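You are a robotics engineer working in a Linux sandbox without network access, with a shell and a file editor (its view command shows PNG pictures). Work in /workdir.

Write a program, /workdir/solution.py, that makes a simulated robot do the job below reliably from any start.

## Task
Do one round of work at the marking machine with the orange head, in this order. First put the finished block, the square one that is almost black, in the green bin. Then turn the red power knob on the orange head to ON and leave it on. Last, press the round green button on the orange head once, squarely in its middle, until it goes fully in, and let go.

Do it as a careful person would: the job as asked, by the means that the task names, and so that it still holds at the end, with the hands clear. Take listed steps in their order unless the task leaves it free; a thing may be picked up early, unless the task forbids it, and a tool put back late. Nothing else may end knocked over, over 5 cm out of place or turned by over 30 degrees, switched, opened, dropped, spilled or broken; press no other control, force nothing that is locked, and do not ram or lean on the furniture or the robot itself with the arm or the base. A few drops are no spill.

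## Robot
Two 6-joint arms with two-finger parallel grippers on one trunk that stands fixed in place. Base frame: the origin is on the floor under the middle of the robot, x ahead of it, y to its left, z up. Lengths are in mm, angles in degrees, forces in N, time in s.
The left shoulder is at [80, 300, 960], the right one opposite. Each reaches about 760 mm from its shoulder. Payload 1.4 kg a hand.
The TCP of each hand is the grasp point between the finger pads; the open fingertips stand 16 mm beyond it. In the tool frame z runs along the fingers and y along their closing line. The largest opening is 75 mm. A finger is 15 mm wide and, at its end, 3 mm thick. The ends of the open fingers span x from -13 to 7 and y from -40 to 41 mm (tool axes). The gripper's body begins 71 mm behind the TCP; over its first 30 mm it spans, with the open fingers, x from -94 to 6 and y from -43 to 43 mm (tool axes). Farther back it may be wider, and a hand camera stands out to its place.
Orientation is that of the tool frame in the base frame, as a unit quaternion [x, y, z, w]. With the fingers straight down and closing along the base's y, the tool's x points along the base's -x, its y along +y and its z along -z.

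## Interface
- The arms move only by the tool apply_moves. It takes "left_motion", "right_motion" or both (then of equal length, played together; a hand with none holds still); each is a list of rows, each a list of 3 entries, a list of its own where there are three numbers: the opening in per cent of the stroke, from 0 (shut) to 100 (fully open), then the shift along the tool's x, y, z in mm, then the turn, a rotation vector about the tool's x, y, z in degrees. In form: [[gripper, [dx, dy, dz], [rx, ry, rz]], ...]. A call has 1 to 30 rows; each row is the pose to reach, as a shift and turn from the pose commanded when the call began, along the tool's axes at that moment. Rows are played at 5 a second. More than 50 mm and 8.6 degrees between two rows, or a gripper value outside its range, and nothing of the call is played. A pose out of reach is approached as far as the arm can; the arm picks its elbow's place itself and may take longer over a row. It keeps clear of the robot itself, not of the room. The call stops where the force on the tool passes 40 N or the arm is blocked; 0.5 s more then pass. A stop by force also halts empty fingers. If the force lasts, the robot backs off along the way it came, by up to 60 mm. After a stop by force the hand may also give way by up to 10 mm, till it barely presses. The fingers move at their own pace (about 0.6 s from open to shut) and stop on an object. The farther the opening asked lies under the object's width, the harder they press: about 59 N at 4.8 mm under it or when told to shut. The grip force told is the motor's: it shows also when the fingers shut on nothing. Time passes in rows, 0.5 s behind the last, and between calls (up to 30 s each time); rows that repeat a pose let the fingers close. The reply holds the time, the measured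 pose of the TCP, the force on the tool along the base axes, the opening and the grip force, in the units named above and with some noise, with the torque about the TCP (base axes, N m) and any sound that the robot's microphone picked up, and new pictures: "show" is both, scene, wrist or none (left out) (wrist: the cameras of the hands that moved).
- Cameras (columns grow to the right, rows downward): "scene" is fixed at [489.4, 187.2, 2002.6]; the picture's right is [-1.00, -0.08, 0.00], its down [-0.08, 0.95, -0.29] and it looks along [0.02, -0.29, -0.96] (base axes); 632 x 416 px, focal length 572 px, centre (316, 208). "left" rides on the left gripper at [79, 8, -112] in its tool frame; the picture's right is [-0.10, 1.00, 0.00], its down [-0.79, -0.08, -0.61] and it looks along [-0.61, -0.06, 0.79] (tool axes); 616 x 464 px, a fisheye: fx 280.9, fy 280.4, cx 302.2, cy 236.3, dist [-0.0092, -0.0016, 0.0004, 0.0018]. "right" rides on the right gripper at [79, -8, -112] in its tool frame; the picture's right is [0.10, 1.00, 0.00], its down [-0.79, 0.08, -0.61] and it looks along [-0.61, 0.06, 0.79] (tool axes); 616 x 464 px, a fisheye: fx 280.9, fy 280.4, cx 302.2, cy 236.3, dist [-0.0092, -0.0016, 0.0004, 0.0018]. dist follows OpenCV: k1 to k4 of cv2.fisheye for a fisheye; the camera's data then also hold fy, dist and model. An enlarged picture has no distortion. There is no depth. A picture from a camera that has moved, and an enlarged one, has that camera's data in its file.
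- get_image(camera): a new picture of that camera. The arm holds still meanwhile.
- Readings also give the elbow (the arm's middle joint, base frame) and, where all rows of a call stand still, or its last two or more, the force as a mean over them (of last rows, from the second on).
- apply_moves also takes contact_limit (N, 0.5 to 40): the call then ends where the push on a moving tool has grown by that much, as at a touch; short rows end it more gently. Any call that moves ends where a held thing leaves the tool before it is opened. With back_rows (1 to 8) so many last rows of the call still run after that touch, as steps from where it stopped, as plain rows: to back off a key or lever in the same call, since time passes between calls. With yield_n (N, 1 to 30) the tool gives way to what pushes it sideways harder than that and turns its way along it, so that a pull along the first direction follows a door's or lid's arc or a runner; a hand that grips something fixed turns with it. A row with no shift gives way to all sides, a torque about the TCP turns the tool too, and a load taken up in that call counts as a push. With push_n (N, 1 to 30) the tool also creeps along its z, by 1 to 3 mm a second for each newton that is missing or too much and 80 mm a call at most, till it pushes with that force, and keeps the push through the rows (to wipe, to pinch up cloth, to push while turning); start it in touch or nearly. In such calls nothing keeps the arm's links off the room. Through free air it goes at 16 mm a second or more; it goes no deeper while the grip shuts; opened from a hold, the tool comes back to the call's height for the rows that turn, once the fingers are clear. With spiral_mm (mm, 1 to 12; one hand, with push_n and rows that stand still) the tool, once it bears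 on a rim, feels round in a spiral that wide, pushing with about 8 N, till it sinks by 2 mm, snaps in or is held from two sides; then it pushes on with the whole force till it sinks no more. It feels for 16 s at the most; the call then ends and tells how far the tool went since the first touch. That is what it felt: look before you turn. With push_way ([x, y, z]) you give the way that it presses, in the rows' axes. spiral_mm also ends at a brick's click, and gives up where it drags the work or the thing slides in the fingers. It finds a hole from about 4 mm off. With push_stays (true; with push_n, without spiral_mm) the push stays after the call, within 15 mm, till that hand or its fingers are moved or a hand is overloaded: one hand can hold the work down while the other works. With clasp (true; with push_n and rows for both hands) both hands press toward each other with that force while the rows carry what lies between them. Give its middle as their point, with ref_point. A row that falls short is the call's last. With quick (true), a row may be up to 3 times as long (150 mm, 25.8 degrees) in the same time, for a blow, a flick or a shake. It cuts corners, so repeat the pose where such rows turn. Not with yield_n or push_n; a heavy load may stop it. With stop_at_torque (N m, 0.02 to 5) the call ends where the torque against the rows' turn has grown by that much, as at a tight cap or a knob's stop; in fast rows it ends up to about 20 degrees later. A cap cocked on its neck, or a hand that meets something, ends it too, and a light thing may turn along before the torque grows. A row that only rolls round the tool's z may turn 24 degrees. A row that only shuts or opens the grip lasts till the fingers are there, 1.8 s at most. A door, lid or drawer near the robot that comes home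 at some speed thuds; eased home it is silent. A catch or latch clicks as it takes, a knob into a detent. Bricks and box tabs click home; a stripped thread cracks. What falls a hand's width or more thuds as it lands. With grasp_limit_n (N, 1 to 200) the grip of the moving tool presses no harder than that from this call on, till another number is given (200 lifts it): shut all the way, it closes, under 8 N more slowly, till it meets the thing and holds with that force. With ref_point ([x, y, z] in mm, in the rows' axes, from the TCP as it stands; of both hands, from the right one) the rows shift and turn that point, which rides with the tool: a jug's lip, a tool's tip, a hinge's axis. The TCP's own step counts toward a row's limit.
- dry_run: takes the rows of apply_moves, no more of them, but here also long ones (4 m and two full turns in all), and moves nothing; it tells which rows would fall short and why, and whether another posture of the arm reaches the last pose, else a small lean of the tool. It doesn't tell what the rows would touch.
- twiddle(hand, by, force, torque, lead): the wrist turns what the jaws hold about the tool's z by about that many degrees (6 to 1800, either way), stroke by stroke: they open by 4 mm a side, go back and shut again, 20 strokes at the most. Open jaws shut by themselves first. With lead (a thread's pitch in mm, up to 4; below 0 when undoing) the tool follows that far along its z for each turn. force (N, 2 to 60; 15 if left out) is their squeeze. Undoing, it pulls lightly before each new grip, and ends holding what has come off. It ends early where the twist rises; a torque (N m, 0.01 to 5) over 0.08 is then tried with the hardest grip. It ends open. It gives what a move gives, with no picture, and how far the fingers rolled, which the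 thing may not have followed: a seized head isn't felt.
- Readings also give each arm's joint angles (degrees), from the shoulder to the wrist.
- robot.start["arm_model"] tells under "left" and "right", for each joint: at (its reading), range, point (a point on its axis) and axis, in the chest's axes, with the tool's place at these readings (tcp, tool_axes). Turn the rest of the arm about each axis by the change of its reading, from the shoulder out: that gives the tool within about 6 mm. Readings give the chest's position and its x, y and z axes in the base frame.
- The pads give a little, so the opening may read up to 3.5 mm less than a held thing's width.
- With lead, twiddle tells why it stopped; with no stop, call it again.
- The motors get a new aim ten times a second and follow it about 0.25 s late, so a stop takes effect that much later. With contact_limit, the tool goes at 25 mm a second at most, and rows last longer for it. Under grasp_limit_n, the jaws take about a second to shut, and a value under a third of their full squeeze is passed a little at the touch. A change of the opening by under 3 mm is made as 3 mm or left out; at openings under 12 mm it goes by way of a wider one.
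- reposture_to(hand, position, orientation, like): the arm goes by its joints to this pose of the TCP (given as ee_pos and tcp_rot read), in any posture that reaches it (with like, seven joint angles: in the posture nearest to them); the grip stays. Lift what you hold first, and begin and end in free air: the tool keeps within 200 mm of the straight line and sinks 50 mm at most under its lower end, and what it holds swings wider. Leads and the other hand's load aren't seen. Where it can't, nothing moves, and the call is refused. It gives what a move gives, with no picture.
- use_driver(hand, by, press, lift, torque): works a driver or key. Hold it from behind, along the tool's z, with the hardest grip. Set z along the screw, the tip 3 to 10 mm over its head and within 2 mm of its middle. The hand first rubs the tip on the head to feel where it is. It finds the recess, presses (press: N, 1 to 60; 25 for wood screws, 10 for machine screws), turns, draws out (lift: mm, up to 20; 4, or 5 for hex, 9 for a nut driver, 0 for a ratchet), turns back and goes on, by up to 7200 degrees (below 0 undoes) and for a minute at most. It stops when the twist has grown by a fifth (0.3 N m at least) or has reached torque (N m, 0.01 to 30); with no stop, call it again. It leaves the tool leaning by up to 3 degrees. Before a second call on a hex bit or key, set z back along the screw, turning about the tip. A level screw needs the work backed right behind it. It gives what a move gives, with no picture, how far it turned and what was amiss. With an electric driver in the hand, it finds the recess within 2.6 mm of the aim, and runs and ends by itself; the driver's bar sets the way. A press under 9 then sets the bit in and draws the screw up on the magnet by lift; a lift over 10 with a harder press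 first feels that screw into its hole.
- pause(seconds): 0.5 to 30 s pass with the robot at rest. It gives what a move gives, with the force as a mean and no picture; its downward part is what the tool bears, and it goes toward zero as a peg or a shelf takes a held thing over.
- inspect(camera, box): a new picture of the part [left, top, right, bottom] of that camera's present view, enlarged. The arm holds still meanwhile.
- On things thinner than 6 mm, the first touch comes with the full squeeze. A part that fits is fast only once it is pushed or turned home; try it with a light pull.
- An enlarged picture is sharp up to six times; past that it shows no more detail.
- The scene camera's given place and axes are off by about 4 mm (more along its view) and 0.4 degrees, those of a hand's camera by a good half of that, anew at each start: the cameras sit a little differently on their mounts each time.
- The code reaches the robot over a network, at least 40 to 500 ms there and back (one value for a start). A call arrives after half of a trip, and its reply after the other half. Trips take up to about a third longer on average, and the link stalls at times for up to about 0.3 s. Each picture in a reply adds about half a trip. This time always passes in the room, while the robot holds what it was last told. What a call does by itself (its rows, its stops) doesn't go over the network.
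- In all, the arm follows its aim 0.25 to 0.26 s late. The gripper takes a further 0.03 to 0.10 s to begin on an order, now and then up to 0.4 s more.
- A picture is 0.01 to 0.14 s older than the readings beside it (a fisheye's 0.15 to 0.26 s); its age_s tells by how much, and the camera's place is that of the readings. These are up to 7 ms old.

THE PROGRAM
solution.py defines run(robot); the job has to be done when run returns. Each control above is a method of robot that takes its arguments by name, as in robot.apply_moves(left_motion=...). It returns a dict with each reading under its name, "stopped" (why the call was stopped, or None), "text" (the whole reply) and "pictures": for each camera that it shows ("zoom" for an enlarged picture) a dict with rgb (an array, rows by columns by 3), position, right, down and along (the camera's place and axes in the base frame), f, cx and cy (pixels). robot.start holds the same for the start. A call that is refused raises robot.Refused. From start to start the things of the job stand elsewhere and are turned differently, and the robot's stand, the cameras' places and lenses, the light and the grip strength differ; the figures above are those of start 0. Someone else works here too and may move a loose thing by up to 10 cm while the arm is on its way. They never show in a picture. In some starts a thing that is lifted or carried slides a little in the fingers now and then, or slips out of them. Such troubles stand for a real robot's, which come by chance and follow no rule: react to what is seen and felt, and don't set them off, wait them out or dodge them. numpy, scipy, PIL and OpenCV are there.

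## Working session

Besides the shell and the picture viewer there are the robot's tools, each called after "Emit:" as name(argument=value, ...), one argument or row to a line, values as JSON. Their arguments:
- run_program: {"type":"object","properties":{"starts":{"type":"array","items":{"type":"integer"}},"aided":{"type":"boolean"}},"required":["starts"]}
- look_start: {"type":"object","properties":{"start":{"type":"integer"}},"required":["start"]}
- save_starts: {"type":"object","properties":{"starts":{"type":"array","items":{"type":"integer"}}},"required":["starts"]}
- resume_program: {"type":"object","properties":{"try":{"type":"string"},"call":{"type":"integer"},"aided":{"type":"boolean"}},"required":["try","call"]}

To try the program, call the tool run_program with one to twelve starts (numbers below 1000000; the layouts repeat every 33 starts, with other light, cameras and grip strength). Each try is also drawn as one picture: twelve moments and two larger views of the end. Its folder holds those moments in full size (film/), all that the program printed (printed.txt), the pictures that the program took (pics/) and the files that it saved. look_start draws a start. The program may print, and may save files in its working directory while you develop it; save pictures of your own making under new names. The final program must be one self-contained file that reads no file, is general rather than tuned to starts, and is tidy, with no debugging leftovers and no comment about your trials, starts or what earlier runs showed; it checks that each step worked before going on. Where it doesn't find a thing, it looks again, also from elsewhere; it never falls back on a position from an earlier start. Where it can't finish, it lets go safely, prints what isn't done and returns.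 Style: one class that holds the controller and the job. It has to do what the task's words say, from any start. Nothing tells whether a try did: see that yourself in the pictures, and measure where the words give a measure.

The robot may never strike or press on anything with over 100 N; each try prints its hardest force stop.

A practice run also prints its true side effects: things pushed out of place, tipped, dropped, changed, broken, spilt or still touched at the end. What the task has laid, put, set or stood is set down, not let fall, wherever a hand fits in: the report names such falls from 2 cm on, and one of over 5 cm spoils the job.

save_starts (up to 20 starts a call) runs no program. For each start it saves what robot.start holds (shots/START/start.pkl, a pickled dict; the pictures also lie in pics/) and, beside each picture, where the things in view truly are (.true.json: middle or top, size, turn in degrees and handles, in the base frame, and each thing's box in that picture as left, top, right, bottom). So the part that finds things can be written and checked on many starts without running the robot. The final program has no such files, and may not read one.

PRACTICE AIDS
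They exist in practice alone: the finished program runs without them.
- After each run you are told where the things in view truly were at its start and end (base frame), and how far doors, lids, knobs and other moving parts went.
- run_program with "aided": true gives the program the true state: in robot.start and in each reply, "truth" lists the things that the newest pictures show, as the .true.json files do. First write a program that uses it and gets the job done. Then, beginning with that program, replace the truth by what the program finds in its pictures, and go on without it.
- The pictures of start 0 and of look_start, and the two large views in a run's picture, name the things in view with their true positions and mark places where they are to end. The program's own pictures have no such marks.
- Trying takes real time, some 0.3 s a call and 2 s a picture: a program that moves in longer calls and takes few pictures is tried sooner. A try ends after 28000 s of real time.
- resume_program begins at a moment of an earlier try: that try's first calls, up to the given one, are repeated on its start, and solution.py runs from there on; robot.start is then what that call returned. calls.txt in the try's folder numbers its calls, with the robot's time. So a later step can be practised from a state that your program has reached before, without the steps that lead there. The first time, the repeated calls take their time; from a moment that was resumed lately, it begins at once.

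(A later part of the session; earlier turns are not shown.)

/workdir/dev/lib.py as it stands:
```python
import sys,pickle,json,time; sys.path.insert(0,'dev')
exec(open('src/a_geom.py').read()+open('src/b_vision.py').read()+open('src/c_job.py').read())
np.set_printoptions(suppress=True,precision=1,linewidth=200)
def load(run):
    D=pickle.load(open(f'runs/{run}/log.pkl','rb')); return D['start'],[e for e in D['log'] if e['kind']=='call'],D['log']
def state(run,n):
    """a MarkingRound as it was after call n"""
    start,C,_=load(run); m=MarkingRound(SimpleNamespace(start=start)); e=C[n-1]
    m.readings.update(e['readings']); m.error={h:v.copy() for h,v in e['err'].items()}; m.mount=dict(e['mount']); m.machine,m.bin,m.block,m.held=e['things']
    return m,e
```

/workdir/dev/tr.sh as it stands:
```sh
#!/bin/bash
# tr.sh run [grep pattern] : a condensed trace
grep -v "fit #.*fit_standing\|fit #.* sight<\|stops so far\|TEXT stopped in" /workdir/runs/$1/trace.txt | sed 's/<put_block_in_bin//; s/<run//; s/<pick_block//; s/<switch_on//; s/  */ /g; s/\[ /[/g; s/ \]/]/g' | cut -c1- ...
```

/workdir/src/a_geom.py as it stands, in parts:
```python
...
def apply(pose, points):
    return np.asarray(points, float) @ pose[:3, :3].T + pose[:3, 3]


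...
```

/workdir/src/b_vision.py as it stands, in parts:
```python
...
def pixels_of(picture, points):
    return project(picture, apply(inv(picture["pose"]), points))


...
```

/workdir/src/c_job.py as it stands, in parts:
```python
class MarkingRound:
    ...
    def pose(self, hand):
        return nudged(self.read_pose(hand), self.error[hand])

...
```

Emit:
run_program(
  starts=[5,6,7,9,10,12,16,18],
  aided=true,
)

```text
start 5: the program ran to its end; ended at 143 s after 104 calls; force stops 0; side effects: none; picture: runs/010_start5/film.png
truly, at the start (base frame, mm): hardened sample middle [588.0, -226.0, 862.0], turned 177.0 degrees; pass bin top [780.0, -170.0, 852.0], turned 90.0 degrees; dot-peen marker power switch middle [656.0, 150.0, 1090.0], turned to 0.0 degrees (shut 0.0, open 90.0); dot-peen marker mark button middle [662.0, 50.0, 1080.0], slid to -0.0 (shut 0.0, open 5.0); annealed sample middle [740.0, -310.0, 862.0], turned 90.0 degrees; dot-peen marker stylus carriage middle [710.0, 100.0, 969.0], slid to 0.0 (shut -16.0, open 16.0); pass bin middle [780.0, -170.0, 895.0], turned 90.0 degrees; aluminium block middle [730.0, 100.0, 892.0], turned 90.0 degrees; anvil wipe middle [780.0, 400.0, 853.0], its own corners [[839.0, 318.0, 851.0], [841.0, 324.0, 853.0], [838.0, 325.0, 854.0], [833.0, 322.0, 856.0]], 27% lying open
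truly, at the end (base frame, mm): hardened sample middle [743.0, -185.0, 865.0], turned -177.0 degrees; pass bin top [780.0, -170.0, 852.0], turned 90.0 degrees; dot-peen marker power switch middle [656.0, 150.0, 1090.0], turned to 90.0 degrees (shut 0.0, open 90.0); dot-peen marker mark button middle [662.0, 50.0, 1080.0], slid to -0.0 (shut 0.0, open 5.0); dot-peen marker stylus carriage middle [710.0, 100.0, 969.0], slid to 0.4 (shut -16.0, open 16.0); annealed sample middle [740.0, -310.0, 862.0], turned 90.0 degrees; dot-peen marker pin middle [710.0, 100.0, 921.0], slid to 0.5 (shut 0.0, open 7.0); anvil wipe middle [780.0, 400.0, 853.0], its own corners [[839.0, 318.0, 851.0], [841.0, 324.0, 853.0], [838.0, 325.0, 854.0], [833.0, 322.0, 856.0]], 27% lying open; aluminium block middle [730.0, 100.0, 892.0], turned 90.0 degrees; hardness tester anvil middle [730.0, -600.0, 987.0], slid to 0.0 (shut 0.0, open 28.0); pass bin middle [780.0, -170.0, 895.0], turned 90.0 degrees
truly, parts that move: dot-peen marker power switch turns from 0 (shut) to 90 (open) degrees: 0 at the start, 0 to 90 on the way, 90 at the end; dot-peen marker mark button slides from 0 (shut) to 5 (open) mm: -0 at the start, -0 to 5 on the way, -0 at the end; dot-peen marker stylus carriage slides from -16 (shut) to 16 (open) mm: 0 at the start, -6.6 to 9.5 on the way, 0.4 at the end; hardness tester anvil slides from 0 (shut) to 28 (open) mm: 0 at the start, 0 to 0 on the way, 0 at the end; hardness tester load lever turns from 0 (shut) to 70 (open) degrees: 0 at the start, 0 to 0 on the way, 0 at the end; dot-peen marker pin slides from 0 (shut) to 7 (open) mm: 0 at the start, 0 to 3.6 on the way, 0.5 at the end
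Done: put the block in the bin.
Done: turn the power knob to ON.
Done: press the button.

start 6: the program ran to its end; ended at 131 s after 107 calls; force stops 0; side effects: none; picture: runs/010_start6/film.png
truly, at the start (base frame, mm): hardened sample middle [571.0, -255.0, 862.0], turned -178.0 degrees; pass bin top [819.0, -152.0, 852.0], turned -89.0 degrees; dot-peen marker power switch middle [656.0, 150.0, 1090.0], turned to 0.0 degrees (shut 0.0, open 90.0); dot-peen marker mark button middle [662.0, 50.0, 1080.0], slid to -0.0 (shut 0.0, open 5.0); annealed sample middle [740.0, -310.0, 862.0], turned 90.0 degrees; dot-peen marker stylus carriage middle [710.0, 100.0, 969.0], slid to 0.0 (shut -16.0, open 16.0); aluminium block middle [730.0, 100.0, 892.0], turned 90.0 degrees; anvil wipe middle [780.0, 400.0, 853.0], its own corners [[839.0, 318.0, 851.0], [841.0, 324.0, 853.0], [838.0, 325.0, 854.0], [833.0, 322.0, 856.0]], 27% lying open
truly, at the end (base frame, mm): hardened sample middle [745.0, -161.0, 865.0], turned -179.0 degrees; pass bin top [819.0, -152.0, 852.0], turned -89.0 degrees; dot-peen marker power switch middle [656.0, 150.0, 1090.0], turned to 90.0 degrees (shut 0.0, open 90.0); dot-peen marker mark button middle [662.0, 50.0, 1080.0], slid to -0.0 (shut 0.0, open 5.0); dot-peen marker stylus carriage middle [710.0, 100.0, 969.0], slid to 0.4 (shut -16.0, open 16.0); annealed sample middle [740.0, -310.0, 862.0], turned 90.0 degrees; dot-peen marker pin middle [710.0, 100.0, 921.0], slid to 0.5 (shut 0.0, open 7.0); anvil wipe middle [780.0, 400.0, 853.0], its own corners [[839.0, 318.0, 851.0], [841.0, 324.0, 853.0], [838.0, 325.0, 854.0], [833.0, 322.0, 856.0]], 27% lying open; aluminium block middle [730.0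, 100.0, 892.0], turned 90.0 degrees; hardness tester anvil middle [730.0, -600.0, 987.0], slid to 0.0 (shut 0.0, open 28.0)
truly, parts that move: dot-peen marker power switch turns from 0 (shut) to 90 (open) degrees: 0 at the start, 0 to 90 on the way, 90 at the end; dot-peen marker mark button slides from 0 (shut) to 5 (open) mm: -0 at the start, -0 to 5 on the way, -0 at the end; dot-peen marker stylus carriage slides from -16 (shut) to 16 (open) mm: 0 at the start, -8.2 to 9.4 on the way, 0.4 at the end; hardness tester anvil slides from 0 (shut) to 28 (open) mm: 0 at the start, 0 to 0 on the way, 0 at the end; dot-peen marker pin slides from 0 (shut) to 7 (open) mm: 0 at the start, 0 to 0.5 on the way, 0.5 at the end; hardness tester load lever turns from 0 (shut) to 70 (open) degrees: 0 at the start, 0 to 0 on the way, 0 at the end
Done: put the block in the bin.
Done: turn the power knob to ON.
Done: press the button.

start 7: the program ran to its end; ended at 64 s after 48 calls; force stops 0; side effects: none; picture: runs/010_start7/film.png
truly, at the start (base frame, mm): hardened sample middle [531.0, -25.0, 862.0], turned 95.0 degrees; pass bin top [758.0, -111.0, 852.0], turned -88.0 degrees; dot-peen marker power switch middle [656.0, 200.0, 1090.0], turned to 0.0 degrees (shut 0.0, open 90.0); dot-peen marker mark button middle [662.0, 100.0, 1080.0], slid to -0.0 (shut 0.0, open 5.0); annealed sample middle [740.0, -260.0, 862.0], turned 90.0 degrees; dot-peen marker stylus carriage middle [710.0, 150.0, 969.0], slid to 0.0 (shut -16.0, open 16.0); aluminium block middle [730.0, 150.0, 892.0], turned 90.0 degrees; anvil wipe middle [780.0, 450.0, 853.0], its own corners [[839.0, 368.0, 851.0], [841.0, 374.0, 853.0], [838.0, 375.0, 854.0],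 [833.0, 372.0, 856.0]], 27% lying open; pass bin middle [758.0, -111.0, 895.0], turned -88.0 degrees; hardness tester anvil middle [730.0, -550.0, 987.0], slid to 0.0 (shut 0.0, open 28.0)
truly, at the end (base frame, mm): hardened sample middle [523.0, -25.0, 862.0], turned 96.0 degrees; pass bin top [758.0, -111.0, 852.0], turned -88.0 degrees; dot-peen marker power switch middle [656.0, 200.0, 1090.0], turned to 0.0 degrees (shut 0.0, open 90.0); dot-peen marker mark button middle [662.0, 100.0, 1080.0], slid to -0.0 (shut 0.0, open 5.0); dot-peen marker stylus carriage middle [710.0, 150.0, 969.0], slid to 0.0 (shut -16.0, open 16.0); pass bin middle [758.0, -111.0, 895.0], turned -88.0 degrees; aluminium block middle [730.0, 150.0, 892.0], turned 90.0 degrees; annealed sample middle [740.0, -260.0, 862.0], turned 90.0 degrees; anvil wipe middle [780.0, 450.0, 853.0], its own corners [[839.0, 368.0, 851.0], [841.0, 374.0, 853.0], [838.0, 375.0, 854.0], [833.0, 372.0, 856.0]], 27% lying open
truly, parts that move: dot-peen marker power switch turns from 0 (shut) to 90 (open) degrees: 0 at the start, 0 to 0 on the way, 0 at the end; dot-peen marker mark button slides from 0 (shut) to 5 (open) mm: -0 at the start, -0 to -0 on the way, -0 at the end; dot-peen marker stylus carriage slides from -16 (shut) to 16 (open) mm: 0 at the start, 0 to 0 on the way, 0 at the end; hardness tester anvil slides from 0 (shut) to 28 (open) mm: 0 at the start, 0 to 0 on the way, 0 at the end
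Not done: put the block in the bin; turn the power knob to ON; press the button (the bin can't be made out from the hand).

start 9: the program ran to its end; ended at 216 s after 199 calls; force stops 0; side effects: none; picture: runs/010_start9/film.png
truly, at the start (base frame, mm): hardened sample middle [577.0, -173.0, 862.0], turned -28.0 degrees; pass bin top [763.0, -158.0, 852.0], turned 93.0 degrees; dot-peen marker power switch middle [656.0, 150.0, 1090.0], turned to 0.0 degrees (shut 0.0, open 90.0); dot-peen marker mark button middle [662.0, 50.0, 1080.0], slid to -0.0 (shut 0.0, open 5.0); annealed sample middle [740.0, -310.0, 862.0], turned 90.0 degrees; pass bin middle [763.0, -158.0, 895.0], turned 93.0 degrees; dot-peen marker stylus carriage middle [710.0, 100.0, 969.0], slid to 0.0 (shut -16.0, open 16.0); aluminium block middle [730.0, 100.0, 892.0], turned 90.0 degrees; anvil wipe middle [780.0, 400.0, 853.0], its own corners [[839.0, 318.0, 851.0], [841.0, 324.0, 853.0], [838.0, 325.0, 854.0], [833.0, 322.0, 856.0]], 27% lying open
truly, at the end (base frame, mm): hardened sample middle [725.0, -169.0, 865.0], turned -90.0 degrees; pass bin top [763.0, -158.0, 852.0], turned 92.0 degrees; dot-peen marker power switch middle [656.0, 150.0, 1090.0], turned to 90.0 degrees (shut 0.0, open 90.0); dot-peen marker mark button middle [662.0, 50.0, 1080.0], slid to -0.0 (shut 0.0, open 5.0); dot-peen marker stylus carriage middle [710.0, 100.0, 969.0], slid to 0.4 (shut -16.0, open 16.0); annealed sample middle [740.0, -310.0, 862.0], turned 90.0 degrees; dot-peen marker pin middle [710.0, 100.0, 921.0], slid to 0.5 (shut 0.0, open 7.0); hardness tester anvil middle [730.0, -600.0, 987.0], slid to 0.0 (shut 0.0, open 28.0); aluminium block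 middle [730.0, 100.0, 892.0], turned 90.0 degrees; pass bin middle [763.0, -158.0, 895.0], turned 92.0 degrees; anvil wipe middle [780.0, 400.0, 853.0], its own corners [[839.0, 318.0, 851.0], [841.0, 324.0, 853.0], [838.0, 325.0, 854.0], [833.0, 322.0, 856.0]], 27% lying open
truly, parts that move: dot-peen marker power switch turns from 0 (shut) to 90 (open) degrees: 0 at the start, 0 to 90 on the way, 90 at the end; dot-peen marker mark button slides from 0 (shut) to 5 (open) mm: -0 at the start, -0 to 5 on the way, -0 at the end; dot-peen marker stylus carriage slides from -16 (shut) to 16 (open) mm: 0 at the start, -8.2 to 9.3 on the way, 0.4 at the end; hardness tester anvil slides from 0 (shut) to 28 (open) mm: 0 at the start, 0 to 0 on the way, 0 at the end; dot-peen marker pin slides from 0 (shut) to 7 (open) mm: 0 at the start, 0 to 0.5 on the way, 0.5 at the end
Done: put the block in the bin.
Done: turn the power knob to ON.
Done: press the button.

start 10: the program ran to its end; ended at 72 s after 45 calls; force stops 0; side effects: none; picture: runs/010_start10/film.png
truly, at the start (base frame, mm): hardened sample middle [507.0, -228.0, 862.0], turned 32.0 degrees; pass bin top [749.0, -215.0, 852.0], turned -96.0 degrees; dot-peen marker power switch middle [656.0, 100.0, 1090.0], turned to 0.0 degrees (shut 0.0, open 90.0); dot-peen marker mark button middle [662.0, 0.0, 1080.0], slid to -0.0 (shut 0.0, open 5.0); annealed sample middle [740.0, -360.0, 862.0], turned 90.0 degrees; pass bin middle [749.0, -215.0, 895.0], turned -96.0 degrees; anvil wipe middle [780.0, 350.0, 853.0], its own corners [[839.0, 268.0, 851.0], [841.0, 274.0, 853.0], [838.0, 275.0, 854.0], [833.0, 272.0, 856.0]], 27% lying open; dot-peen marker stylus carriage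 middle [710.0, 50.0, 969.0], slid to 0.0 (shut -16.0, open 16.0); aluminium block middle [730.0, 50.0, 892.0], turned 90.0 degrees
truly, at the end (base frame, mm): hardened sample middle [504.0, -231.0, 862.0], turned 33.0 degrees; pass bin top [749.0, -215.0, 852.0], turned -96.0 degrees; dot-peen marker power switch middle [656.0, 100.0, 1090.0], turned to 0.0 degrees (shut 0.0, open 90.0); dot-peen marker mark button middle [662.0, 0.0, 1080.0], slid to -0.0 (shut 0.0, open 5.0); pass bin middle [749.0, -215.0, 895.0], turned -96.0 degrees; annealed sample middle [740.0, -360.0, 862.0], turned 90.0 degrees; dot-peen marker stylus carriage middle [710.0, 50.0, 969.0], slid to 0.0 (shut -16.0, open 16.0); anvil wipe middle [780.0, 350.0, 853.0], its own corners [[839.0, 268.0, 851.0], [841.0, 274.0, 853.0], [838.0, 275.0, 854.0], [833.0, 272.0, 856.0]], 27% lying open; aluminium block middle [730.0, 50.0, 892.0], turned 90.0 degrees
truly, parts that move: dot-peen marker power switch turns from 0 (shut) to 90 (open) degrees: 0 at the start, 0 to 0 on the way, 0 at the end; dot-peen marker mark button slides from 0 (shut) to 5 (open) mm: -0 at the start, -0 to -0 on the way, -0 at the end; dot-peen marker stylus carriage slides from -16 (shut) to 16 (open) mm: 0 at the start, 0 to 0 on the way, 0 at the end; dot-peen marker pin slides from 0 (shut) to 7 (open) mm: 0 at the start, 0 to 0 on the way, 0 at the end
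Not done: put the block in the bin; turn the power knob to ON; press the button (the bin can't be made out from the hand).

start 12: the program ran to its end; ended at 59 s after 50 calls; force stops 0; side effects: none; picture: runs/010_start12/film.png
truly, at the start (base frame, mm): hardened sample middle [539.0, -38.0, 862.0], turned -131.0 degrees; pass bin top [763.0, -108.0, 852.0], turned -89.0 degrees; dot-peen marker power switch middle [656.0, 200.0, 1090.0], turned to 0.0 degrees (shut 0.0, open 90.0); dot-peen marker mark button middle [662.0, 100.0, 1080.0], slid to -0.0 (shut 0.0, open 5.0); annealed sample middle [740.0, -260.0, 862.0], turned 90.0 degrees; dot-peen marker stylus carriage middle [710.0, 150.0, 969.0], slid to 0.0 (shut -16.0, open 16.0); aluminium block middle [730.0, 150.0, 892.0], turned 90.0 degrees; anvil wipe middle [780.0, 450.0, 853.0], its own corners [[839.0, 368.0, 851.0], [841.0, 374.0, 853.0], [838.0, 375.0, 854.0], [833.0, 372.0, 856.0]], 27% lying open; pass bin middle [763.0, -108.0, 895.0], turned -89.0 degrees; hardness tester anvil middle [730.0, -550.0, 987.0], slid to 0.0 (shut 0.0, open 28.0)
truly, at the end (base frame, mm): hardened sample middle [530.0, -45.0, 862.0], turned -132.0 degrees; pass bin top [763.0, -108.0, 852.0], turned -89.0 degrees; dot-peen marker power switch middle [656.0, 200.0, 1090.0], turned to 0.0 degrees (shut 0.0, open 90.0); dot-peen marker mark button middle [662.0, 100.0, 1080.0], slid to -0.0 (shut 0.0, open 5.0); pass bin middle [763.0, -108.0, 895.0], turned -89.0 degrees; dot-peen marker stylus carriage middle [710.0, 150.0, 969.0], slid to 0.0 (shut -16.0, open 16.0); annealed sample middle [740.0, -260.0, 862.0], turned 90.0 degrees; aluminium block middle [730.0, 150.0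, 892.0], turned 90.0 degrees; anvil wipe middle [780.0, 450.0, 853.0], its own corners [[839.0, 368.0, 851.0], [841.0, 374.0, 853.0], [838.0, 375.0, 854.0], [833.0, 372.0, 856.0]], 27% lying open
truly, parts that move: dot-peen marker power switch turns from 0 (shut) to 90 (open) degrees: 0 at the start, 0 to 0 on the way, 0 at the end; dot-peen marker mark button slides from 0 (shut) to 5 (open) mm: -0 at the start, -0 to -0 on the way, -0 at the end; dot-peen marker stylus carriage slides from -16 (shut) to 16 (open) mm: 0 at the start, 0 to 0 on the way, 0 at the end; hardness tester anvil slides from 0 (shut) to 28 (open) mm: 0 at the start, 0 to 0 on the way, 0 at the end; dot-peen marker pin slides from 0 (shut) to 7 (open) mm: 0 at the start, 0 to 0 on the way, 0 at the end
Not done: put the block in the bin; turn the power knob to ON; press the button (the bin can't be made out from the hand).

start 16: the program ran to its end; ended at 155 s after 112 calls; force stops 0; side effects: none; picture: runs/010_start16/film.png
truly, at the start (base frame, mm): hardened sample middle [573.0, -236.0, 862.0], turned 103.0 degrees; pass bin top [790.0, -205.0, 852.0], turned 92.0 degrees; dot-peen marker power switch middle [656.0, 100.0, 1090.0], turned to 0.0 degrees (shut 0.0, open 90.0); dot-peen marker mark button middle [662.0, 0.0, 1080.0], slid to -0.0 (shut 0.0, open 5.0); annealed sample middle [740.0, -360.0, 862.0], turned 90.0 degrees; anvil wipe middle [780.0, 350.0, 853.0], its own corners [[839.0, 268.0, 851.0], [841.0, 274.0, 853.0], [838.0, 275.0, 854.0], [833.0, 272.0, 856.0]], 27% lying open; pass bin middle [790.0, -205.0, 895.0], turned 92.0 degrees; dot-peen marker stylus carriage middle [710.0, 50.0, 969.0], slid to 0.0 (shut -16.0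, open 16.0); aluminium block middle [730.0, 50.0, 892.0], turned 90.0 degrees; demagnetiser power switch middle [616.0, 690.0, 898.0], turned to 0.0 degrees (shut 0.0, open 90.0)
truly, at the end (base frame, mm): hardened sample middle [739.0, -217.0, 865.0], turned 93.0 degrees; pass bin top [790.0, -205.0, 852.0], turned 92.0 degrees; dot-peen marker power switch middle [656.0, 100.0, 1090.0], turned to 90.0 degrees (shut 0.0, open 90.0); dot-peen marker mark button middle [662.0, 0.0, 1080.0], slid to -0.0 (shut 0.0, open 5.0); annealed sample middle [740.0, -360.0, 862.0], turned 90.0 degrees
truly, parts that move: dot-peen marker power switch turns from 0 (shut) to 90 (open) degrees: 0 at the start, 0 to 90 on the way, 90 at the end; dot-peen marker mark button slides from 0 (shut) to 5 (open) mm: -0 at the start, -0 to 5 on the way, -0 at the end; dot-peen marker stylus carriage slides from -16 (shut) to 16 (open) mm: 0 at the start, -5.9 to 9.5 on the way, 0.4 at the end; demagnetiser power switch turns from 0 (shut) to 90 (open) degrees: 0 at the start, 0 to 0 on the way, 0 at the end; hardness tester anvil slides from 0 (shut) to 28 (open) mm: 0 at the start, 0 to 0 on the way, 0 at the end; dot-peen marker pin slides from 0 (shut) to 7 (open) mm: 0 at the start, 0 to 5.4 on the way, 0.5 at the end; hardness tester load lever turns from 0 (shut) to 70 (open) degrees: 0 at the start, 0 to 0 on the way, 0 at the end
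Done: put the block in the bin.
Done: turn the power knob to ON.
Done: press the button.

start 18: the program ran to its end; ended at 177 s after 127 calls; force stops 0; side effects: none; picture: runs/010_start18/film.png
truly, at the start (base frame, mm): hardened sample middle [571.0, -257.0, 862.0], turned -151.0 degrees; pass bin top [780.0, -170.0, 852.0], turned 90.0 degrees; dot-peen marker power switch middle [656.0, 150.0, 1090.0], turned to 0.0 degrees (shut 0.0, open 90.0); dot-peen marker mark button middle [662.0, 50.0, 1080.0], slid to -0.0 (shut 0.0, open 5.0); annealed sample middle [740.0, -310.0, 862.0], turned 90.0 degrees; dot-peen marker stylus carriage middle [710.0, 100.0, 969.0], slid to 0.0 (shut -16.0, open 16.0); aluminium block middle [730.0, 100.0, 892.0], turned 90.0 degrees; pass bin middle [780.0, -170.0, 895.0], turned 90.0 degrees; anvil wipe middle [780.0, 400.0, 853.0], its own corners [[839.0, 318.0, 851.0], [841.0, 324.0, 853.0], [838.0, 325.0, 854.0], [833.0, 322.0, 856.0]], 27% lying open
truly, at the end (base frame, mm): hardened sample middle [738.0, -179.0, 865.0], turned -91.0 degrees; pass bin top [781.0, -170.0, 852.0], turned 90.0 degrees; dot-peen marker power switch middle [656.0, 150.0, 1090.0], turned to 90.0 degrees (shut 0.0, open 90.0); dot-peen marker mark button middle [662.0, 50.0, 1080.0], slid to -0.0 (shut 0.0, open 5.0); annealed sample middle [740.0, -310.0, 862.0], turned 90.0 degrees; dot-peen marker stylus carriage middle [710.0, 100.0, 969.0], slid to 0.4 (shut -16.0, open 16.0); dot-peen marker pin middle [710.0, 100.0, 921.0], slid to 0.5 (shut 0.0, open 7.0); anvil wipe middle [780.0, 400.0, 853.0], its own corners [[839.0, 318.0, 851.0], [841.0, 324.0, 853.0], [838.0, 325.0, 854.0], [833.0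, 322.0, 856.0]], 27% lying open; aluminium block middle [730.0, 100.0, 892.0], turned 90.0 degrees; pass bin middle [781.0, -170.0, 895.0], turned 90.0 degrees; hardness tester anvil middle [730.0, -600.0, 987.0], slid to 0.0 (shut 0.0, open 28.0)
truly, parts that move: dot-peen marker power switch turns from 0 (shut) to 90 (open) degrees: 0 at the start, 0 to 90 on the way, 90 at the end; dot-peen marker mark button slides from 0 (shut) to 5 (open) mm: -0 at the start, -0 to 5 on the way, -0 at the end; dot-peen marker stylus carriage slides from -16 (shut) to 16 (open) mm: 0 at the start, -7 to 9.5 on the way, 0.4 at the end; hardness tester anvil slides from 0 (shut) to 28 (open) mm: 0 at the start, 0 to 0 on the way, 0 at the end; hardness tester load lever turns from 0 (shut) to 70 (open) degrees: 0 at the start, 0 to 0 on the way, 0 at the end; dot-peen marker pin slides from 0 (shut) to 7 (open) mm: 0 at the start, 0 to 5.7 on the way, 0.5 at the end
Done: put the block in the bin.
Done: turn the power knob to ON.
Done: press the button.
```

```bash
cd /workdir && dev/tr.sh 010_start7; echo; dev/tr.sh 010_start10 "sight|find_|plan_|carry"
```

```text
 find_machine [672.2 197.5 1083.9] h0.1
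#2 t2.8 travel<go_to_lookout r to [397.2 -300.2 984.4] miss [-0.7 0.1 -4.5 -0. 0.8 0.] lead [0.7 -0.1 4.5] F [-1. 1. -2.] g 75.0
#3 t4.7 travel<go_to_lookout r to [390. -330. 1040.] miss [1. 0.5 3.3 0.1 -0.1 -0.3] lead [-0.3 -0.6 1.2] F [4. 1. 3.] g 75.0
 fit #4 check_mount dark 0.90 [-1.8 2.8 4.4 0. 0. 0.]
 find_bin [761.5 -116.4 845.3] h-177.8
 fit_block [534.2 -30.8 853.5] h4.7 0.76
 darkness 0.24
 find_block [534.2 -30.8 853.5] h4.7
 plan_grip [532.2 -30.9 860.5] tilt 35 h5 open 75.0 score 11.8
#9 t10.2 travel<reach_for_block r to [503.6 -33.2 951.4] miss [-3. -3.2 3.2 -0. -0.4 0.4] lead [2.7 2.6 -2.] F [-5. -4. -2.] g 75.0
 sight 0.80 error [3.2 -9.1 1.7 -1.4 0. 1.1] at [503.8 -45.5 956.3]
 fit_block [536. -32.1 863.1] h5.5 0.85
 plan_grip [534. -32.3 870.1] tilt 35 h5 open 75.0 score 11.8
#12 t12.7 reach_for_block r to [511.1 -34.5 942.9] miss [1.5 -1.1 1.8 -0.3 -0.5 0.] lead [1.2 3.7 -3.8] F [-5. -4. -1.] g 75.0
 sight 0.87 error [2.3 -9.5 0.8 -1.8 -0.8 1.] at [511.8 -36. 943.8]
#14 t14.6 reach_for_block r to [520.3 -33.6 913.8] miss [0.4 4.7 3.9 0.1 -0.5 0.1] lead [0.8 -1. -7.7] F [-1. 1. 2.] g 75.0
#15 t15.7 reach_for_block r to [520.3 -33.6 913.8] miss [0.7 -0.2 -2.8 0.2 0.1 -0.2] lead [0. -0.8 -4.9] F [1. 2. 1.] g 75.0
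 sight 0.87 error [1.2 -7. 0.6 -1.8 -0.8 1.4] at [519.9 -31.4 910.7]
#17 t17.3 reach_for_block r to [526.3 -33. 894.7] miss [-0.4 0.9 3.4 0.4 0. -0.] lead [0.5 -1.7 -8.3] F [-1. -1. 1.] g 75.0
#18 t18.4 reach_for_block r to [526.3 -33. 894.7] miss [-0.3 0.6 -0.5 0.3 0.2 0.] lead [0.8 -2.3 -7.8] F [-0. -1. 1.] g 75.0
 sight 0.80 error [1.5 -7.1 0.9 -1.7 -0.6 1.3] at [526.2 -32.5 894.5]
#20 t20.1 reach_for_block r to [534. -32.3 870.1] miss [0.3 1.5 1. -0.1 -0. 0.2] lead [0.6 -3.7 -8.7] F [-1. 1. 2.] g 75.0
 sight 0.63 error [1.2 -7. 0.2 -1.7 -0.6 1.3] at [533.9 -30.7 870.4]
#23 t23.4 pick_block r to [534.4 -31.7 904.] miss [-14.9 -9.1 -28.9 -2.5 4.2 -0.1] lead [15. 6.4 21.6] F [-8. -5. -6.] g 49.9
#24 t24.9 pick_block r to [534.4 -31.7 904.] miss [-0.6 -0.3 -9.5 -0.6 1.4 0.1] lead [15.6 6.7 31.1] F [-3. -2. -7.] g 49.9
 plan_way_in [692.9 -129.1 870.4] tilt 46 h2 S 512 lowest 0 centre fall 5 room 12 held [2.1 0. 5.7] 0.8s
#25 t28.1 carry_to_bin r to [533.8 -32. 995.4] miss [-1.3 -0.5 9.4 0.6 -0.8 0.2] lead [10.1 3.3 21.7] F [-11. -8. -10.] g 49.9
#26 t30.4 carry_to_bin r to [548.1 -134.7 995.4] miss [-3.8 0.2 -16. -0.7 2.3 -0.2] lead [13.8 3.2 37.7] F [6. 3. -2.] g 49.9
#27 t31.6 carry_to_bin r to [548.1 -134.7 995.4] miss [-2.2 0.2 -7.1 -0.2 1.1 0.1] lead [16. 3. 44.8] F [2. 2. -5.] g 49.9
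 fit #28 sight_held_block<sight_bin<carry_to_bin dark 0.94 [3.2 0. 6.2 -0.1 -6.8 -0.5]
 sight 0.79 error [6.6 -4.2 -0.6 -1.6 1.2 0.6] at [551.4 -131.8 987.5]
 plan_way_in [696.5 -128.9 878.9] tilt 44 h2 S 512 lowest 0 centre fall 6 room 15 held [5.3 0. 11.9] 1.0s
#29 t35.4 carry_to_bin r to [648.9 -130.8 998.9] miss [3. 1.5 11.1 1.2 -1.7 -0.] lead [12.6 1.4 33.7] F [-10. -3. -8.] g 49.9
#30 t36.5 carry_to_bin r to [648.9 -130.8 998.9] miss [-0.8 -0.4 -0.9 -0.1 0.2 0.2] lead [13.9 1.9 34.6] F [7. 2. -3.] g 49.9
 fit #31 sight_held_block<sight_bin<carry_to_bin dark 0.93 [0.1 -0. -0.1 0. 0. -0.1]
 sight 0.00 error [6.6 -4.2 -0.6 -1.6 1.2 0.6] at [648.1 -131.1 998.]
 sight 0.00 error [6.6 -4.2 -0.6 -1.6 1.2 0.6] at [648.1 -131.1 998.]
 find_bin [761.4 -116.2 845.3] h-177.8
 plan_way_in [696.5 -128.8 878.9] tilt 44 h2 S 512 lowest 0 centre fall 6 room 15 held [5.4 0. 11.8] 1.1s
#34 t41.5 carry_to_bin r to [548.9 -134.5 1003.9] miss [0.8 -2.3 -5.1 -1. 1.1 0.6] lead [13.1 4.2 39.6] F [6. 1. -1.] g 49.9
 fit #35 sight_held_block<sight_bin<carry_to_bin dark 0.96 [-0.1 0.1 0.2 -0.1 -0.1 0.1]
 sight 0.72 error [7.5 -6.2 -0.4 -1.5 1.2 0.4] at [550.6 -138.8 999.]
 sight 0.00 error [7.5 -6.2 -0.4 -1.5 1.2 0.4] at [550.6 -138.8 999.]
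 plan_way_in [696.7 -128.8 878.9] tilt 44 h2 S 512 lowest 0 centre fall 6 room 15 held [5.3 0.1 12.] 1.0s
#36 t45.3 carry_to_bin r to [649. -130.6 998.9] miss [3.1 3.9 5.2 0.8 -1.4 -0.5] lead [12.1 0.9 34.4] F [6. 3. -1.] g 49.9
 fit #37 sight_held_block<sight_bin<carry_to_bin dark 0.92 [0.2 0. -0.1 -0. -0.3 -0.2]
 sight 0.00 error [7.5 -6.2 -0.4 -1.5 1.2 0.4] at [652.2 -126.7 1004.1]
 sight 0.00 error [7.5 -6.2 -0.4 -1.5 1.2 0.4] at [652.2 -126.7 1004.1]
 find_bin [761.5 -116.2 845.2] h-177.7
 plan_way_in [696.7 -128.8 879.] tilt 44 h2 S 512 lowest 0 centre fall 6 room 15 held [5.5 0.1 11.8] 1.0s
#40 t50.2 carry_to_bin r to [549.1 -134.6 1004.] miss [-0.9 -4. -3.7 -0.6 1.3 0.3] lead [13. 4.9 38.2] F [6. 1. -3.] g 49.9
 fit #41 sight_held_block<sight_bin<carry_to_bin dark 0.96 [-0.3 -0.1 0.2 0.3 0.2 0.2]
 sight 0.69 error [7.8 -6.2 -0.8 -1.4 1.1 0.3] at [548.5 -138.6 999.9]
 sight 0.00 error [7.8 -6.2 -0.8 -1.4 1.1 0.3] at [548.5 -138.6 999.9]
 plan_way_in [696.5 -128.8 878.9] tilt 44 h2 S 512 lowest 0 centre fall 6 room 15 held [5.2 -0. 12.] 1.0s
#42 t54.1 let_go<run r to [525.9 -37.3 995.2] miss [3.9 -1.1 17.4 0.4 -3.2 -0.8] lead [7.1 4.9 20.7] F [-6. -4. -8.] g 49.9
#43 t55.4 let_go<run r to [525.9 -37.3 995.2] miss [-0.8 -0.1 1.9 -0.1 -0.3 -0.3] lead [7.7 4.9 18.8] F [2. 2. -3.] g 49.9
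#44 t58.1 let_go<run r to [534.9 -32.2 876.2] miss [-3.9 0.2 -0.2 0.3 -0. -0.] lead [11.6 4.7 19.] F [4. 2. -2.] g 49.9
#45 t59.2 let_go<run r to [534.9 -32.2 876.2] miss [-3.4 -0.1 -0.4 0.1 0.1 0.2] lead [15. 4.8 19.5] F [-7. -4. -5.] g 49.9
#46 t60.3 let_go<run r to [534.9 -32.2 876.2] miss [0.2 0.7 -0.4 0. 0.2 0.2] lead [14.8 4.1 19.9] F [-8. -4. -6.] g 49.9
#48 t63.9 let_go<run r to [501.8 -32.5 951.4] miss [11.3 1.2 7.8 0.8 -1.9 -0.2] lead [-2.5 -0.8 6.] F [6. 3. 0.] g 64.8

 find_machine [669.3 92.3 1092.] h-0.1
 find_bin [749.1 -225.8 851.] h173.7
 find_block [507.4 -239.8 857.8] h31.9
 plan_grip [505.7 -240.9 864.8] tilt 35 h32 open 75.0 score 11.8
 sight 0.69 error [2.8 -18.1 6.7 -1. 0.5 3.3] at [482.9 -273.9 968.8]
 sight 0.00 error [2.8 -18.1 6.7 -1. 0.5 3.3] at [482.9 -273.9 968.8]
 plan_grip [507.9 -242.5 876.3] tilt 35 h33 open 75.0 score 11.7
 sight 0.95 error [1.3 -17.2 6.2 -1.5 -0.6 3.4] at [486.5 -253. 947.8]
 sight 0.96 error [1.4 -16.9 6.2 -1.6 -0.5 3.4] at [495.6 -250.7 921.]
 sight 0.93 error [1.6 -16.7 6.1 -1.6 -0.3 3.5] at [502.9 -245.9 900.7]
 sight 0.91 error [1.7 -15.9 6. -1.7 -0.3 3.5] at [509.3 -241.3 875.]
 plan_way_in [687.3 -229. 873.7] tilt 40 h-6 S 512 lowest 0 centre fall 2 room 11 held [3.4 0. 4.5] 0.9s
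#25 t34.8 carry_to_bin r to [507.4 -243.1 998.7] miss [6.4 0.9 2.4 0.1 -0.6 -0.] lead [11.5 1.9 30.1] F [-1. -0. -8.] g 49.8
#26 t37.5 carry_to_bin r to [539.7 -212.8 998.7] miss [-1.3 -0.2 6.7 -3.1 0.2 0.9] lead [12.8 2.1 23.4] F [3. 0. -3.] g 49.8
 fit #27 sight_held_block<sight_bin<carry_to_bin dark 0.96 [-0.3 0.1 0.4 0.1 0.1 0.1]
 sight 0.65 error [1.9 -19.7 1.4 -1. 1.3 4.3] at [538.6 -216.8 1000.8]
 sight 0.00 error [1.9 -19.7 1.4 -1. 1.3 4.3] at [538.6 -216.8 1000.8]
 plan_way_in [683. -228.6 873.] tilt 38 h-6 S 512 lowest 0 centre fall 1 room 11 held [3.1 0.1 4.9] 1.0s
#28 t41.9 carry_to_bin r to [633.1 -223.1 993.] miss [0.9 2.2 -5. -0.6 -0.3 -0.4] lead [11.5 -0.2 28.5] F [-14. -3. -10.] g 49.8
 fit #29 sight_held_block<sight_bin<carry_to_bin dark 0.92 [0. 0. -0. -0.3 -0. -0.2]
 sight 0.00 error [1.9 -19.7 1.4 -1. 1.3 4.3] at [633.9 -220.9 987.9]
 sight 0.00 error [1.9 -19.7 1.4 -1. 1.3 4.3] at [633.9 -220.9 987.9]
 find_bin [749. -225.4 851.3] h173.7
 plan_way_in [682.8 -228.1 873.3] tilt 38 h-6 S 512 lowest 0 centre fall 1 room 11 held [3.2 0.1 4.9] 0.9s
#32 t47.9 carry_to_bin r to [533.3 -211.5 998.3] miss [-0.7 -2.7 -3.6 -0.3 1.5 -0.] lead [12.2 2.5 32.1] F [6. 2. -2.] g 49.8
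 fit #33 sight_held_block<sight_bin<carry_to_bin dark 0.90 [0.2 0. -0.1 0.4 0.6 0.2]
 sight 0.68 error [4. -15.6 4.1 -1.4 2.5 3.3] at [534.7 -210.2 997.4]
 sight 0.00 error [4. -15.6 4.1 -1.4 2.5 3.3] at [534.7 -210.2 997.4]
 plan_way_in [684.5 -228.3 872.2] tilt 36 h-6 S 512 lowest 0 centre fall 0 room 11 held [3.3 0.1 4.8] 0.8s
#34 t52.1 carry_to_bin r to [635.4 -222.9 992.2] miss [1.9 3.2 5.2 0.5 -1.4 -0.9] lead [11.9 -0.5 26.9] F [-9. -2. -8.] g 49.8
 fit #35 sight_held_block<sight_bin<carry_to_bin dark 0.94 [-0.2 -0.1 0.1 -0.1 -0.6 -0.2]
 sight 0.00 error [4. -15.6 4.1 -1.4 2.5 3.3] at [637.3 -219.6 997.4]
 sight 0.00 error [4. -15.6 4.1 -1.4 2.5 3.3] at [637.3 -219.6 997.4]
 find_bin [749. -225.3 851.4] h173.6
 plan_way_in [684.3 -228.1 872.5] tilt 36 h-6 S 512 lowest 0 centre fall 0 room 11 held [3.2 0.1 4.9] 0.9s
#38 t58.1 carry_to_bin r to [535.7 -211.4 997.5] miss [-0.8 -1.4 -5.4 -0.3 1.2 1.] lead [12.8 0.9 32.3] F [6. 2. -3.] g 49.8
 fit #39 sight_held_block<sight_bin<carry_to_bin dark 0.92 [0.1 0.1 0. -0.2 0.3 -0.]
 sight 0.69 error [3.7 -13.7 4.2 -1.8 2.4 2.9] at [534.6 -210.9 992.2]
 sight 0.00 error [3.7 -13.7 4.2 -1.8 2.4 2.9] at [534.6 -210.9 992.2]
 plan_way_in [684.8 -228.2 872.5] tilt 36 h-6 S 512 lowest 0 centre fall 0 room 11 held [3.2 0.2 4.9] 1.0s
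```

```bash
cd /workdir && grep -E "fit #(28|31|35|37) " runs/010_start7/trace.txt; python3 dev/show.py 010_start7 tmp/a.png 2 1 28 31 35 37
```

```text
   fit #28 sight_held_block<sight_bin<carry_to_bin dark 0.94 [ 3.2  0.   6.2 -0.1 -6.8 -0.5]
   fit #28 sight<sight_bin<carry_to_bin green 0.79 [ 5.4  2.7 -0.8  0.1  1.8 -0.7]
   fit #31 sight_held_block<sight_bin<carry_to_bin dark 0.93 [ 0.1 -0.  -0.1  0.   0.  -0.1]
   fit #31 sight<sight_bin<carry_to_bin green 0.51 [-15.6   1.5 -12.1   0.3  -3.   -0.1]
   fit #31 sight<sight_bin<carry_to_bin green 0.22 [-11.7   1.8  -5.9  -0.3  -1.5   0.4]
   fit #35 sight_held_block<sight_bin<carry_to_bin dark 0.96 [-0.1  0.1  0.2 -0.1 -0.1  0.1]
   fit #35 sight<sight_bin<carry_to_bin green 0.72 [ 0.9 -2.   0.2  0.1 -0.  -0.2]
   fit #35 sight<sight_bin<carry_to_bin green 0.28 [ -9.3   0.8 -32.   -0.1   2.9  -0.4]
   fit #37 sight_held_block<sight_bin<carry_to_bin dark 0.92 [ 0.2  0.  -0.1 -0.  -0.3 -0.2]
   fit #37 sight<sight_bin<carry_to_bin green 0.54 [-15.7   3.7 -11.9   0.1  -2.8  -0. ]
   fit #37 sight<sight_bin<carry_to_bin green 0.28 [-12.5   0.4  -6.7   0.8  -1.3   0.3]
```

View /workdir/tmp/a.png

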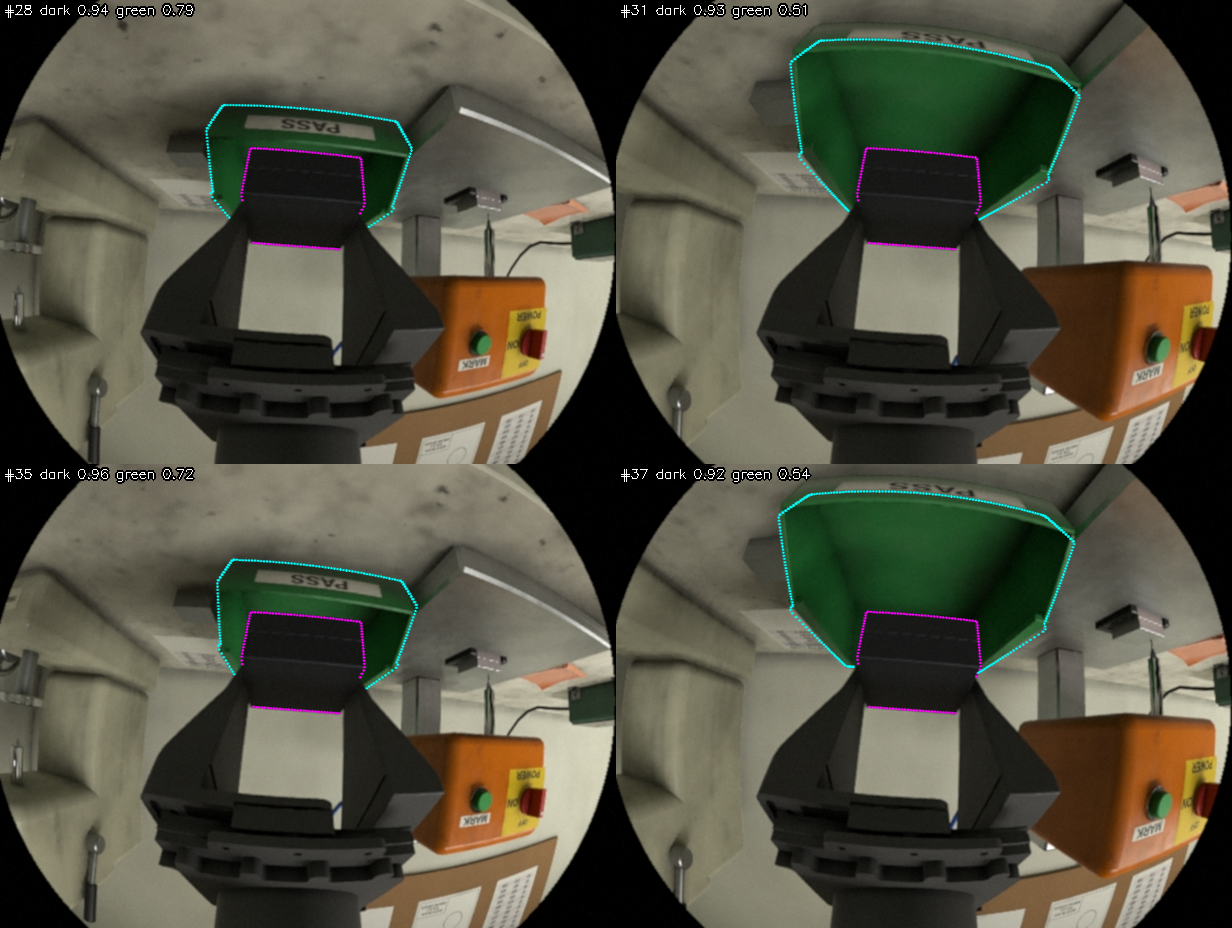

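```bash
cd /workdir && cat > dev/t1.py <<'E'
exec(open('dev/lib.py').read())
ims=[]
for run,n in (('010_start7',28),('010_start7',31),('010_start10',27),('010_start10',29)):
    m,e=state(run,n); pic=dict(e['reply']['pictures']['right']); pic['pose']=m.pose('right')@m.mount['right']
    im=cv2.resize(pic['rgb'][:,:,::-1],None,fx=2,fy=2,interpolation=cv2.INTER_CUBIC)
    for a,b in (((105,-90,0),(105,90,0)),((135,-90,48),(135,90,48)),((135,-90,48),(78,-90,90)),((135,90,48),(78,90,90)),((135,90,48),(105,90,0)),((135,-90,48),(105,-90,0)),((78,90,90),(-135,90,90)),((78,-90,90),(-135,-90,90))):
        for u,v in pixels_of(pic,apply(m.bin,np.linspace(a,b,25))): cv2.circle(im,(int((u*2+.5)*8),int((v*2+.5)*8)),8,(255,0,255),-1,cv2.LINE_AA,3)
    ims.append(im[0:480,280:1000])
cv2.imwrite('tmp/a.png',np.vstack([np.hstack(ims[:2]),np.hstack(ims[2:])]))
E
python3 dev/t1.py
```

```text
(no output)
```

View /workdir/tmp/a.png

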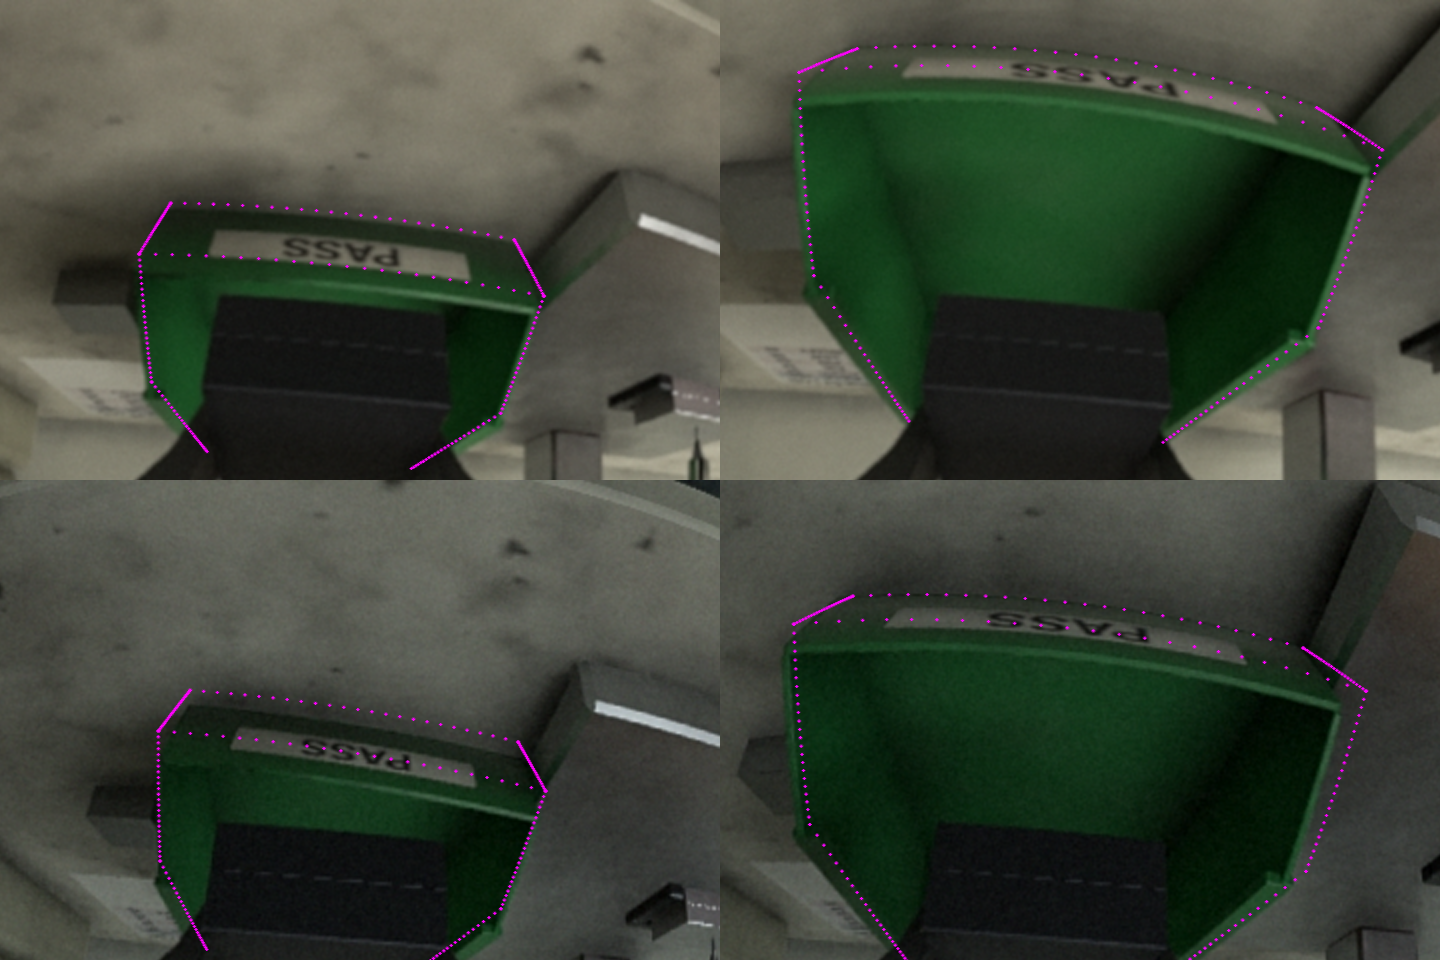

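```bash
cd /workdir && cat dev/cal_bin.py | head -50; python3 - <<'E'
import json
for t in json.load(open('shots/7/pics/000_scene.true.json'))['things']:
    if 'bin' in t['name']: print(t)
E
cat > dev/t1.py <<'E'
exec(open('dev/lib.py').read())
ims=[]
for run,n,x0,y0 in (('010_start7',31,160,0),('010_start7',28,160,60),('010_start7',10,160,60)):
    m,e=state(run,n); pic=dict(e['reply']['pictures']['right'])
    im=(255*(pic['rgb'][y0:y0+200,x0:x0+320,::-1]/255.)**0.6).astype(np.uint8)
    im=cv2.resize(im,None,fx=4,fy=4,interpolation=cv2.INTER_CUBIC)
    for x in range(0,320,20):
        cv2.line(im,(x*4+2,0),(x*4+2,8),(255,255,255)); cv2.putText(im,str(x+x0),(x*4-8,20),0,.4,(255,255,255))
    for y in range(0,200,20):
        cv2.line(im,(0,y*4+2),(8,y*4+2),(255,255,255)); cv2.putText(im,str(y+y0),(10,y*4+6),0,.4,(255,255,255))
    cv2.imwrite(f'tmp/b{n}.png',im)
E
python3 dev/t1.py
```

```text
import sys,pickle,json; sys.path.insert(0,'dev')
from vis0 import *
L=pickle.load(open('runs/004_start0/log.pkl','rb')); L3=pickle.load(open('runs/003_start0/log.pkl','rb'))
Z=[r['pictures']['right'] for n,r in L if n.startswith('pic') and 'right' in r['pictures']][1:3]+[L3[1][1]['pictures']['zoom'],[r for n,r in L3 if n.startswith('pic')][0]['pictures']['right']]
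names='w fo fi ft xf zl xb'.split()
d0=np.array([85,93,82,3,95,50,105.]); ds=np.array([4,.1,3,2,10,10,10])
def parts(d):
    w,fo,fi,ft,xf,zl,xb=d
    prof=[(-135,0),(-135,90),(xf,90),(135,zl),(xb,0)]
    S=[np.array([[x,s*y,z] for x,z in prof for y in(w-3,w)]) for s in(-1,1)]
    S+=[box((-135,xf),(s*fi,s*fo),(90-ft,90)) for s in(-1,1)]
    S+=[np.array([[x,y,z] for x,z in [(-135,0),(-135,90),(135,zl),(xb,0)] for y in(-w,w)])]
    return S
P0=frame((780,-220,850))
def mk(k):
    C=np.linalg.inv(cam_frame(Z[k]))
    def fn(x):
        e=x[len(d0)+6*k:][:6]; T=C@P0@frame(e[:3],e[3:]); return [carry(T,s) for s in parts(x[:len(d0)])]
    return fn
x0=np.concatenate([d0]+[[0,0,0,0,0,0]]*len(Z)); sg=np.concatenate([ds]+[[15,15,15,4,4,4]]*2+[[8,8,5,.4,.4,.4],[15,15,15,4,4,4]])
x,q=fit([(Z[k],'green',mk(k),()) for k in range(len(Z))],x0,sg,(20,12,8,4,3,3))
print(dict(zip(names,x[:len(d0)].round(1).tolist()))); print(x[len(d0):].reshape(-1,6).round(1)); print(np.round(q,2)[:,0])
ims=[draw(Z[k],mk(k)(x)) for k in range(len(Z))]
cv2.imwrite('tmp/b.png',np.hstack([cv2.resize(ims[1][40:280,200:460],None,fx=2.6,fy=2.6,interpolation=cv2.INTER_CUBIC),cv2.resize(ims[2][50:362,140:520],None,fx=2,fy=2,interpolation=cv2.INTER_CUBIC)]))
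{'name': 'pass bin', 'top': [758.0, -111.0, 852.0], 'size': [164.0, 210.0], 'yaw': -88.0}
{'name': 'pass bin', 'centre': [758.0, -111.0, 895.0], 'size': [186.0, 270.0, 90.0], 'yaw': -88.0, 'tilt': 0, 'foot_top_z': [850.0, 940.0], 'box': [118, 84, 285, 214]}
```

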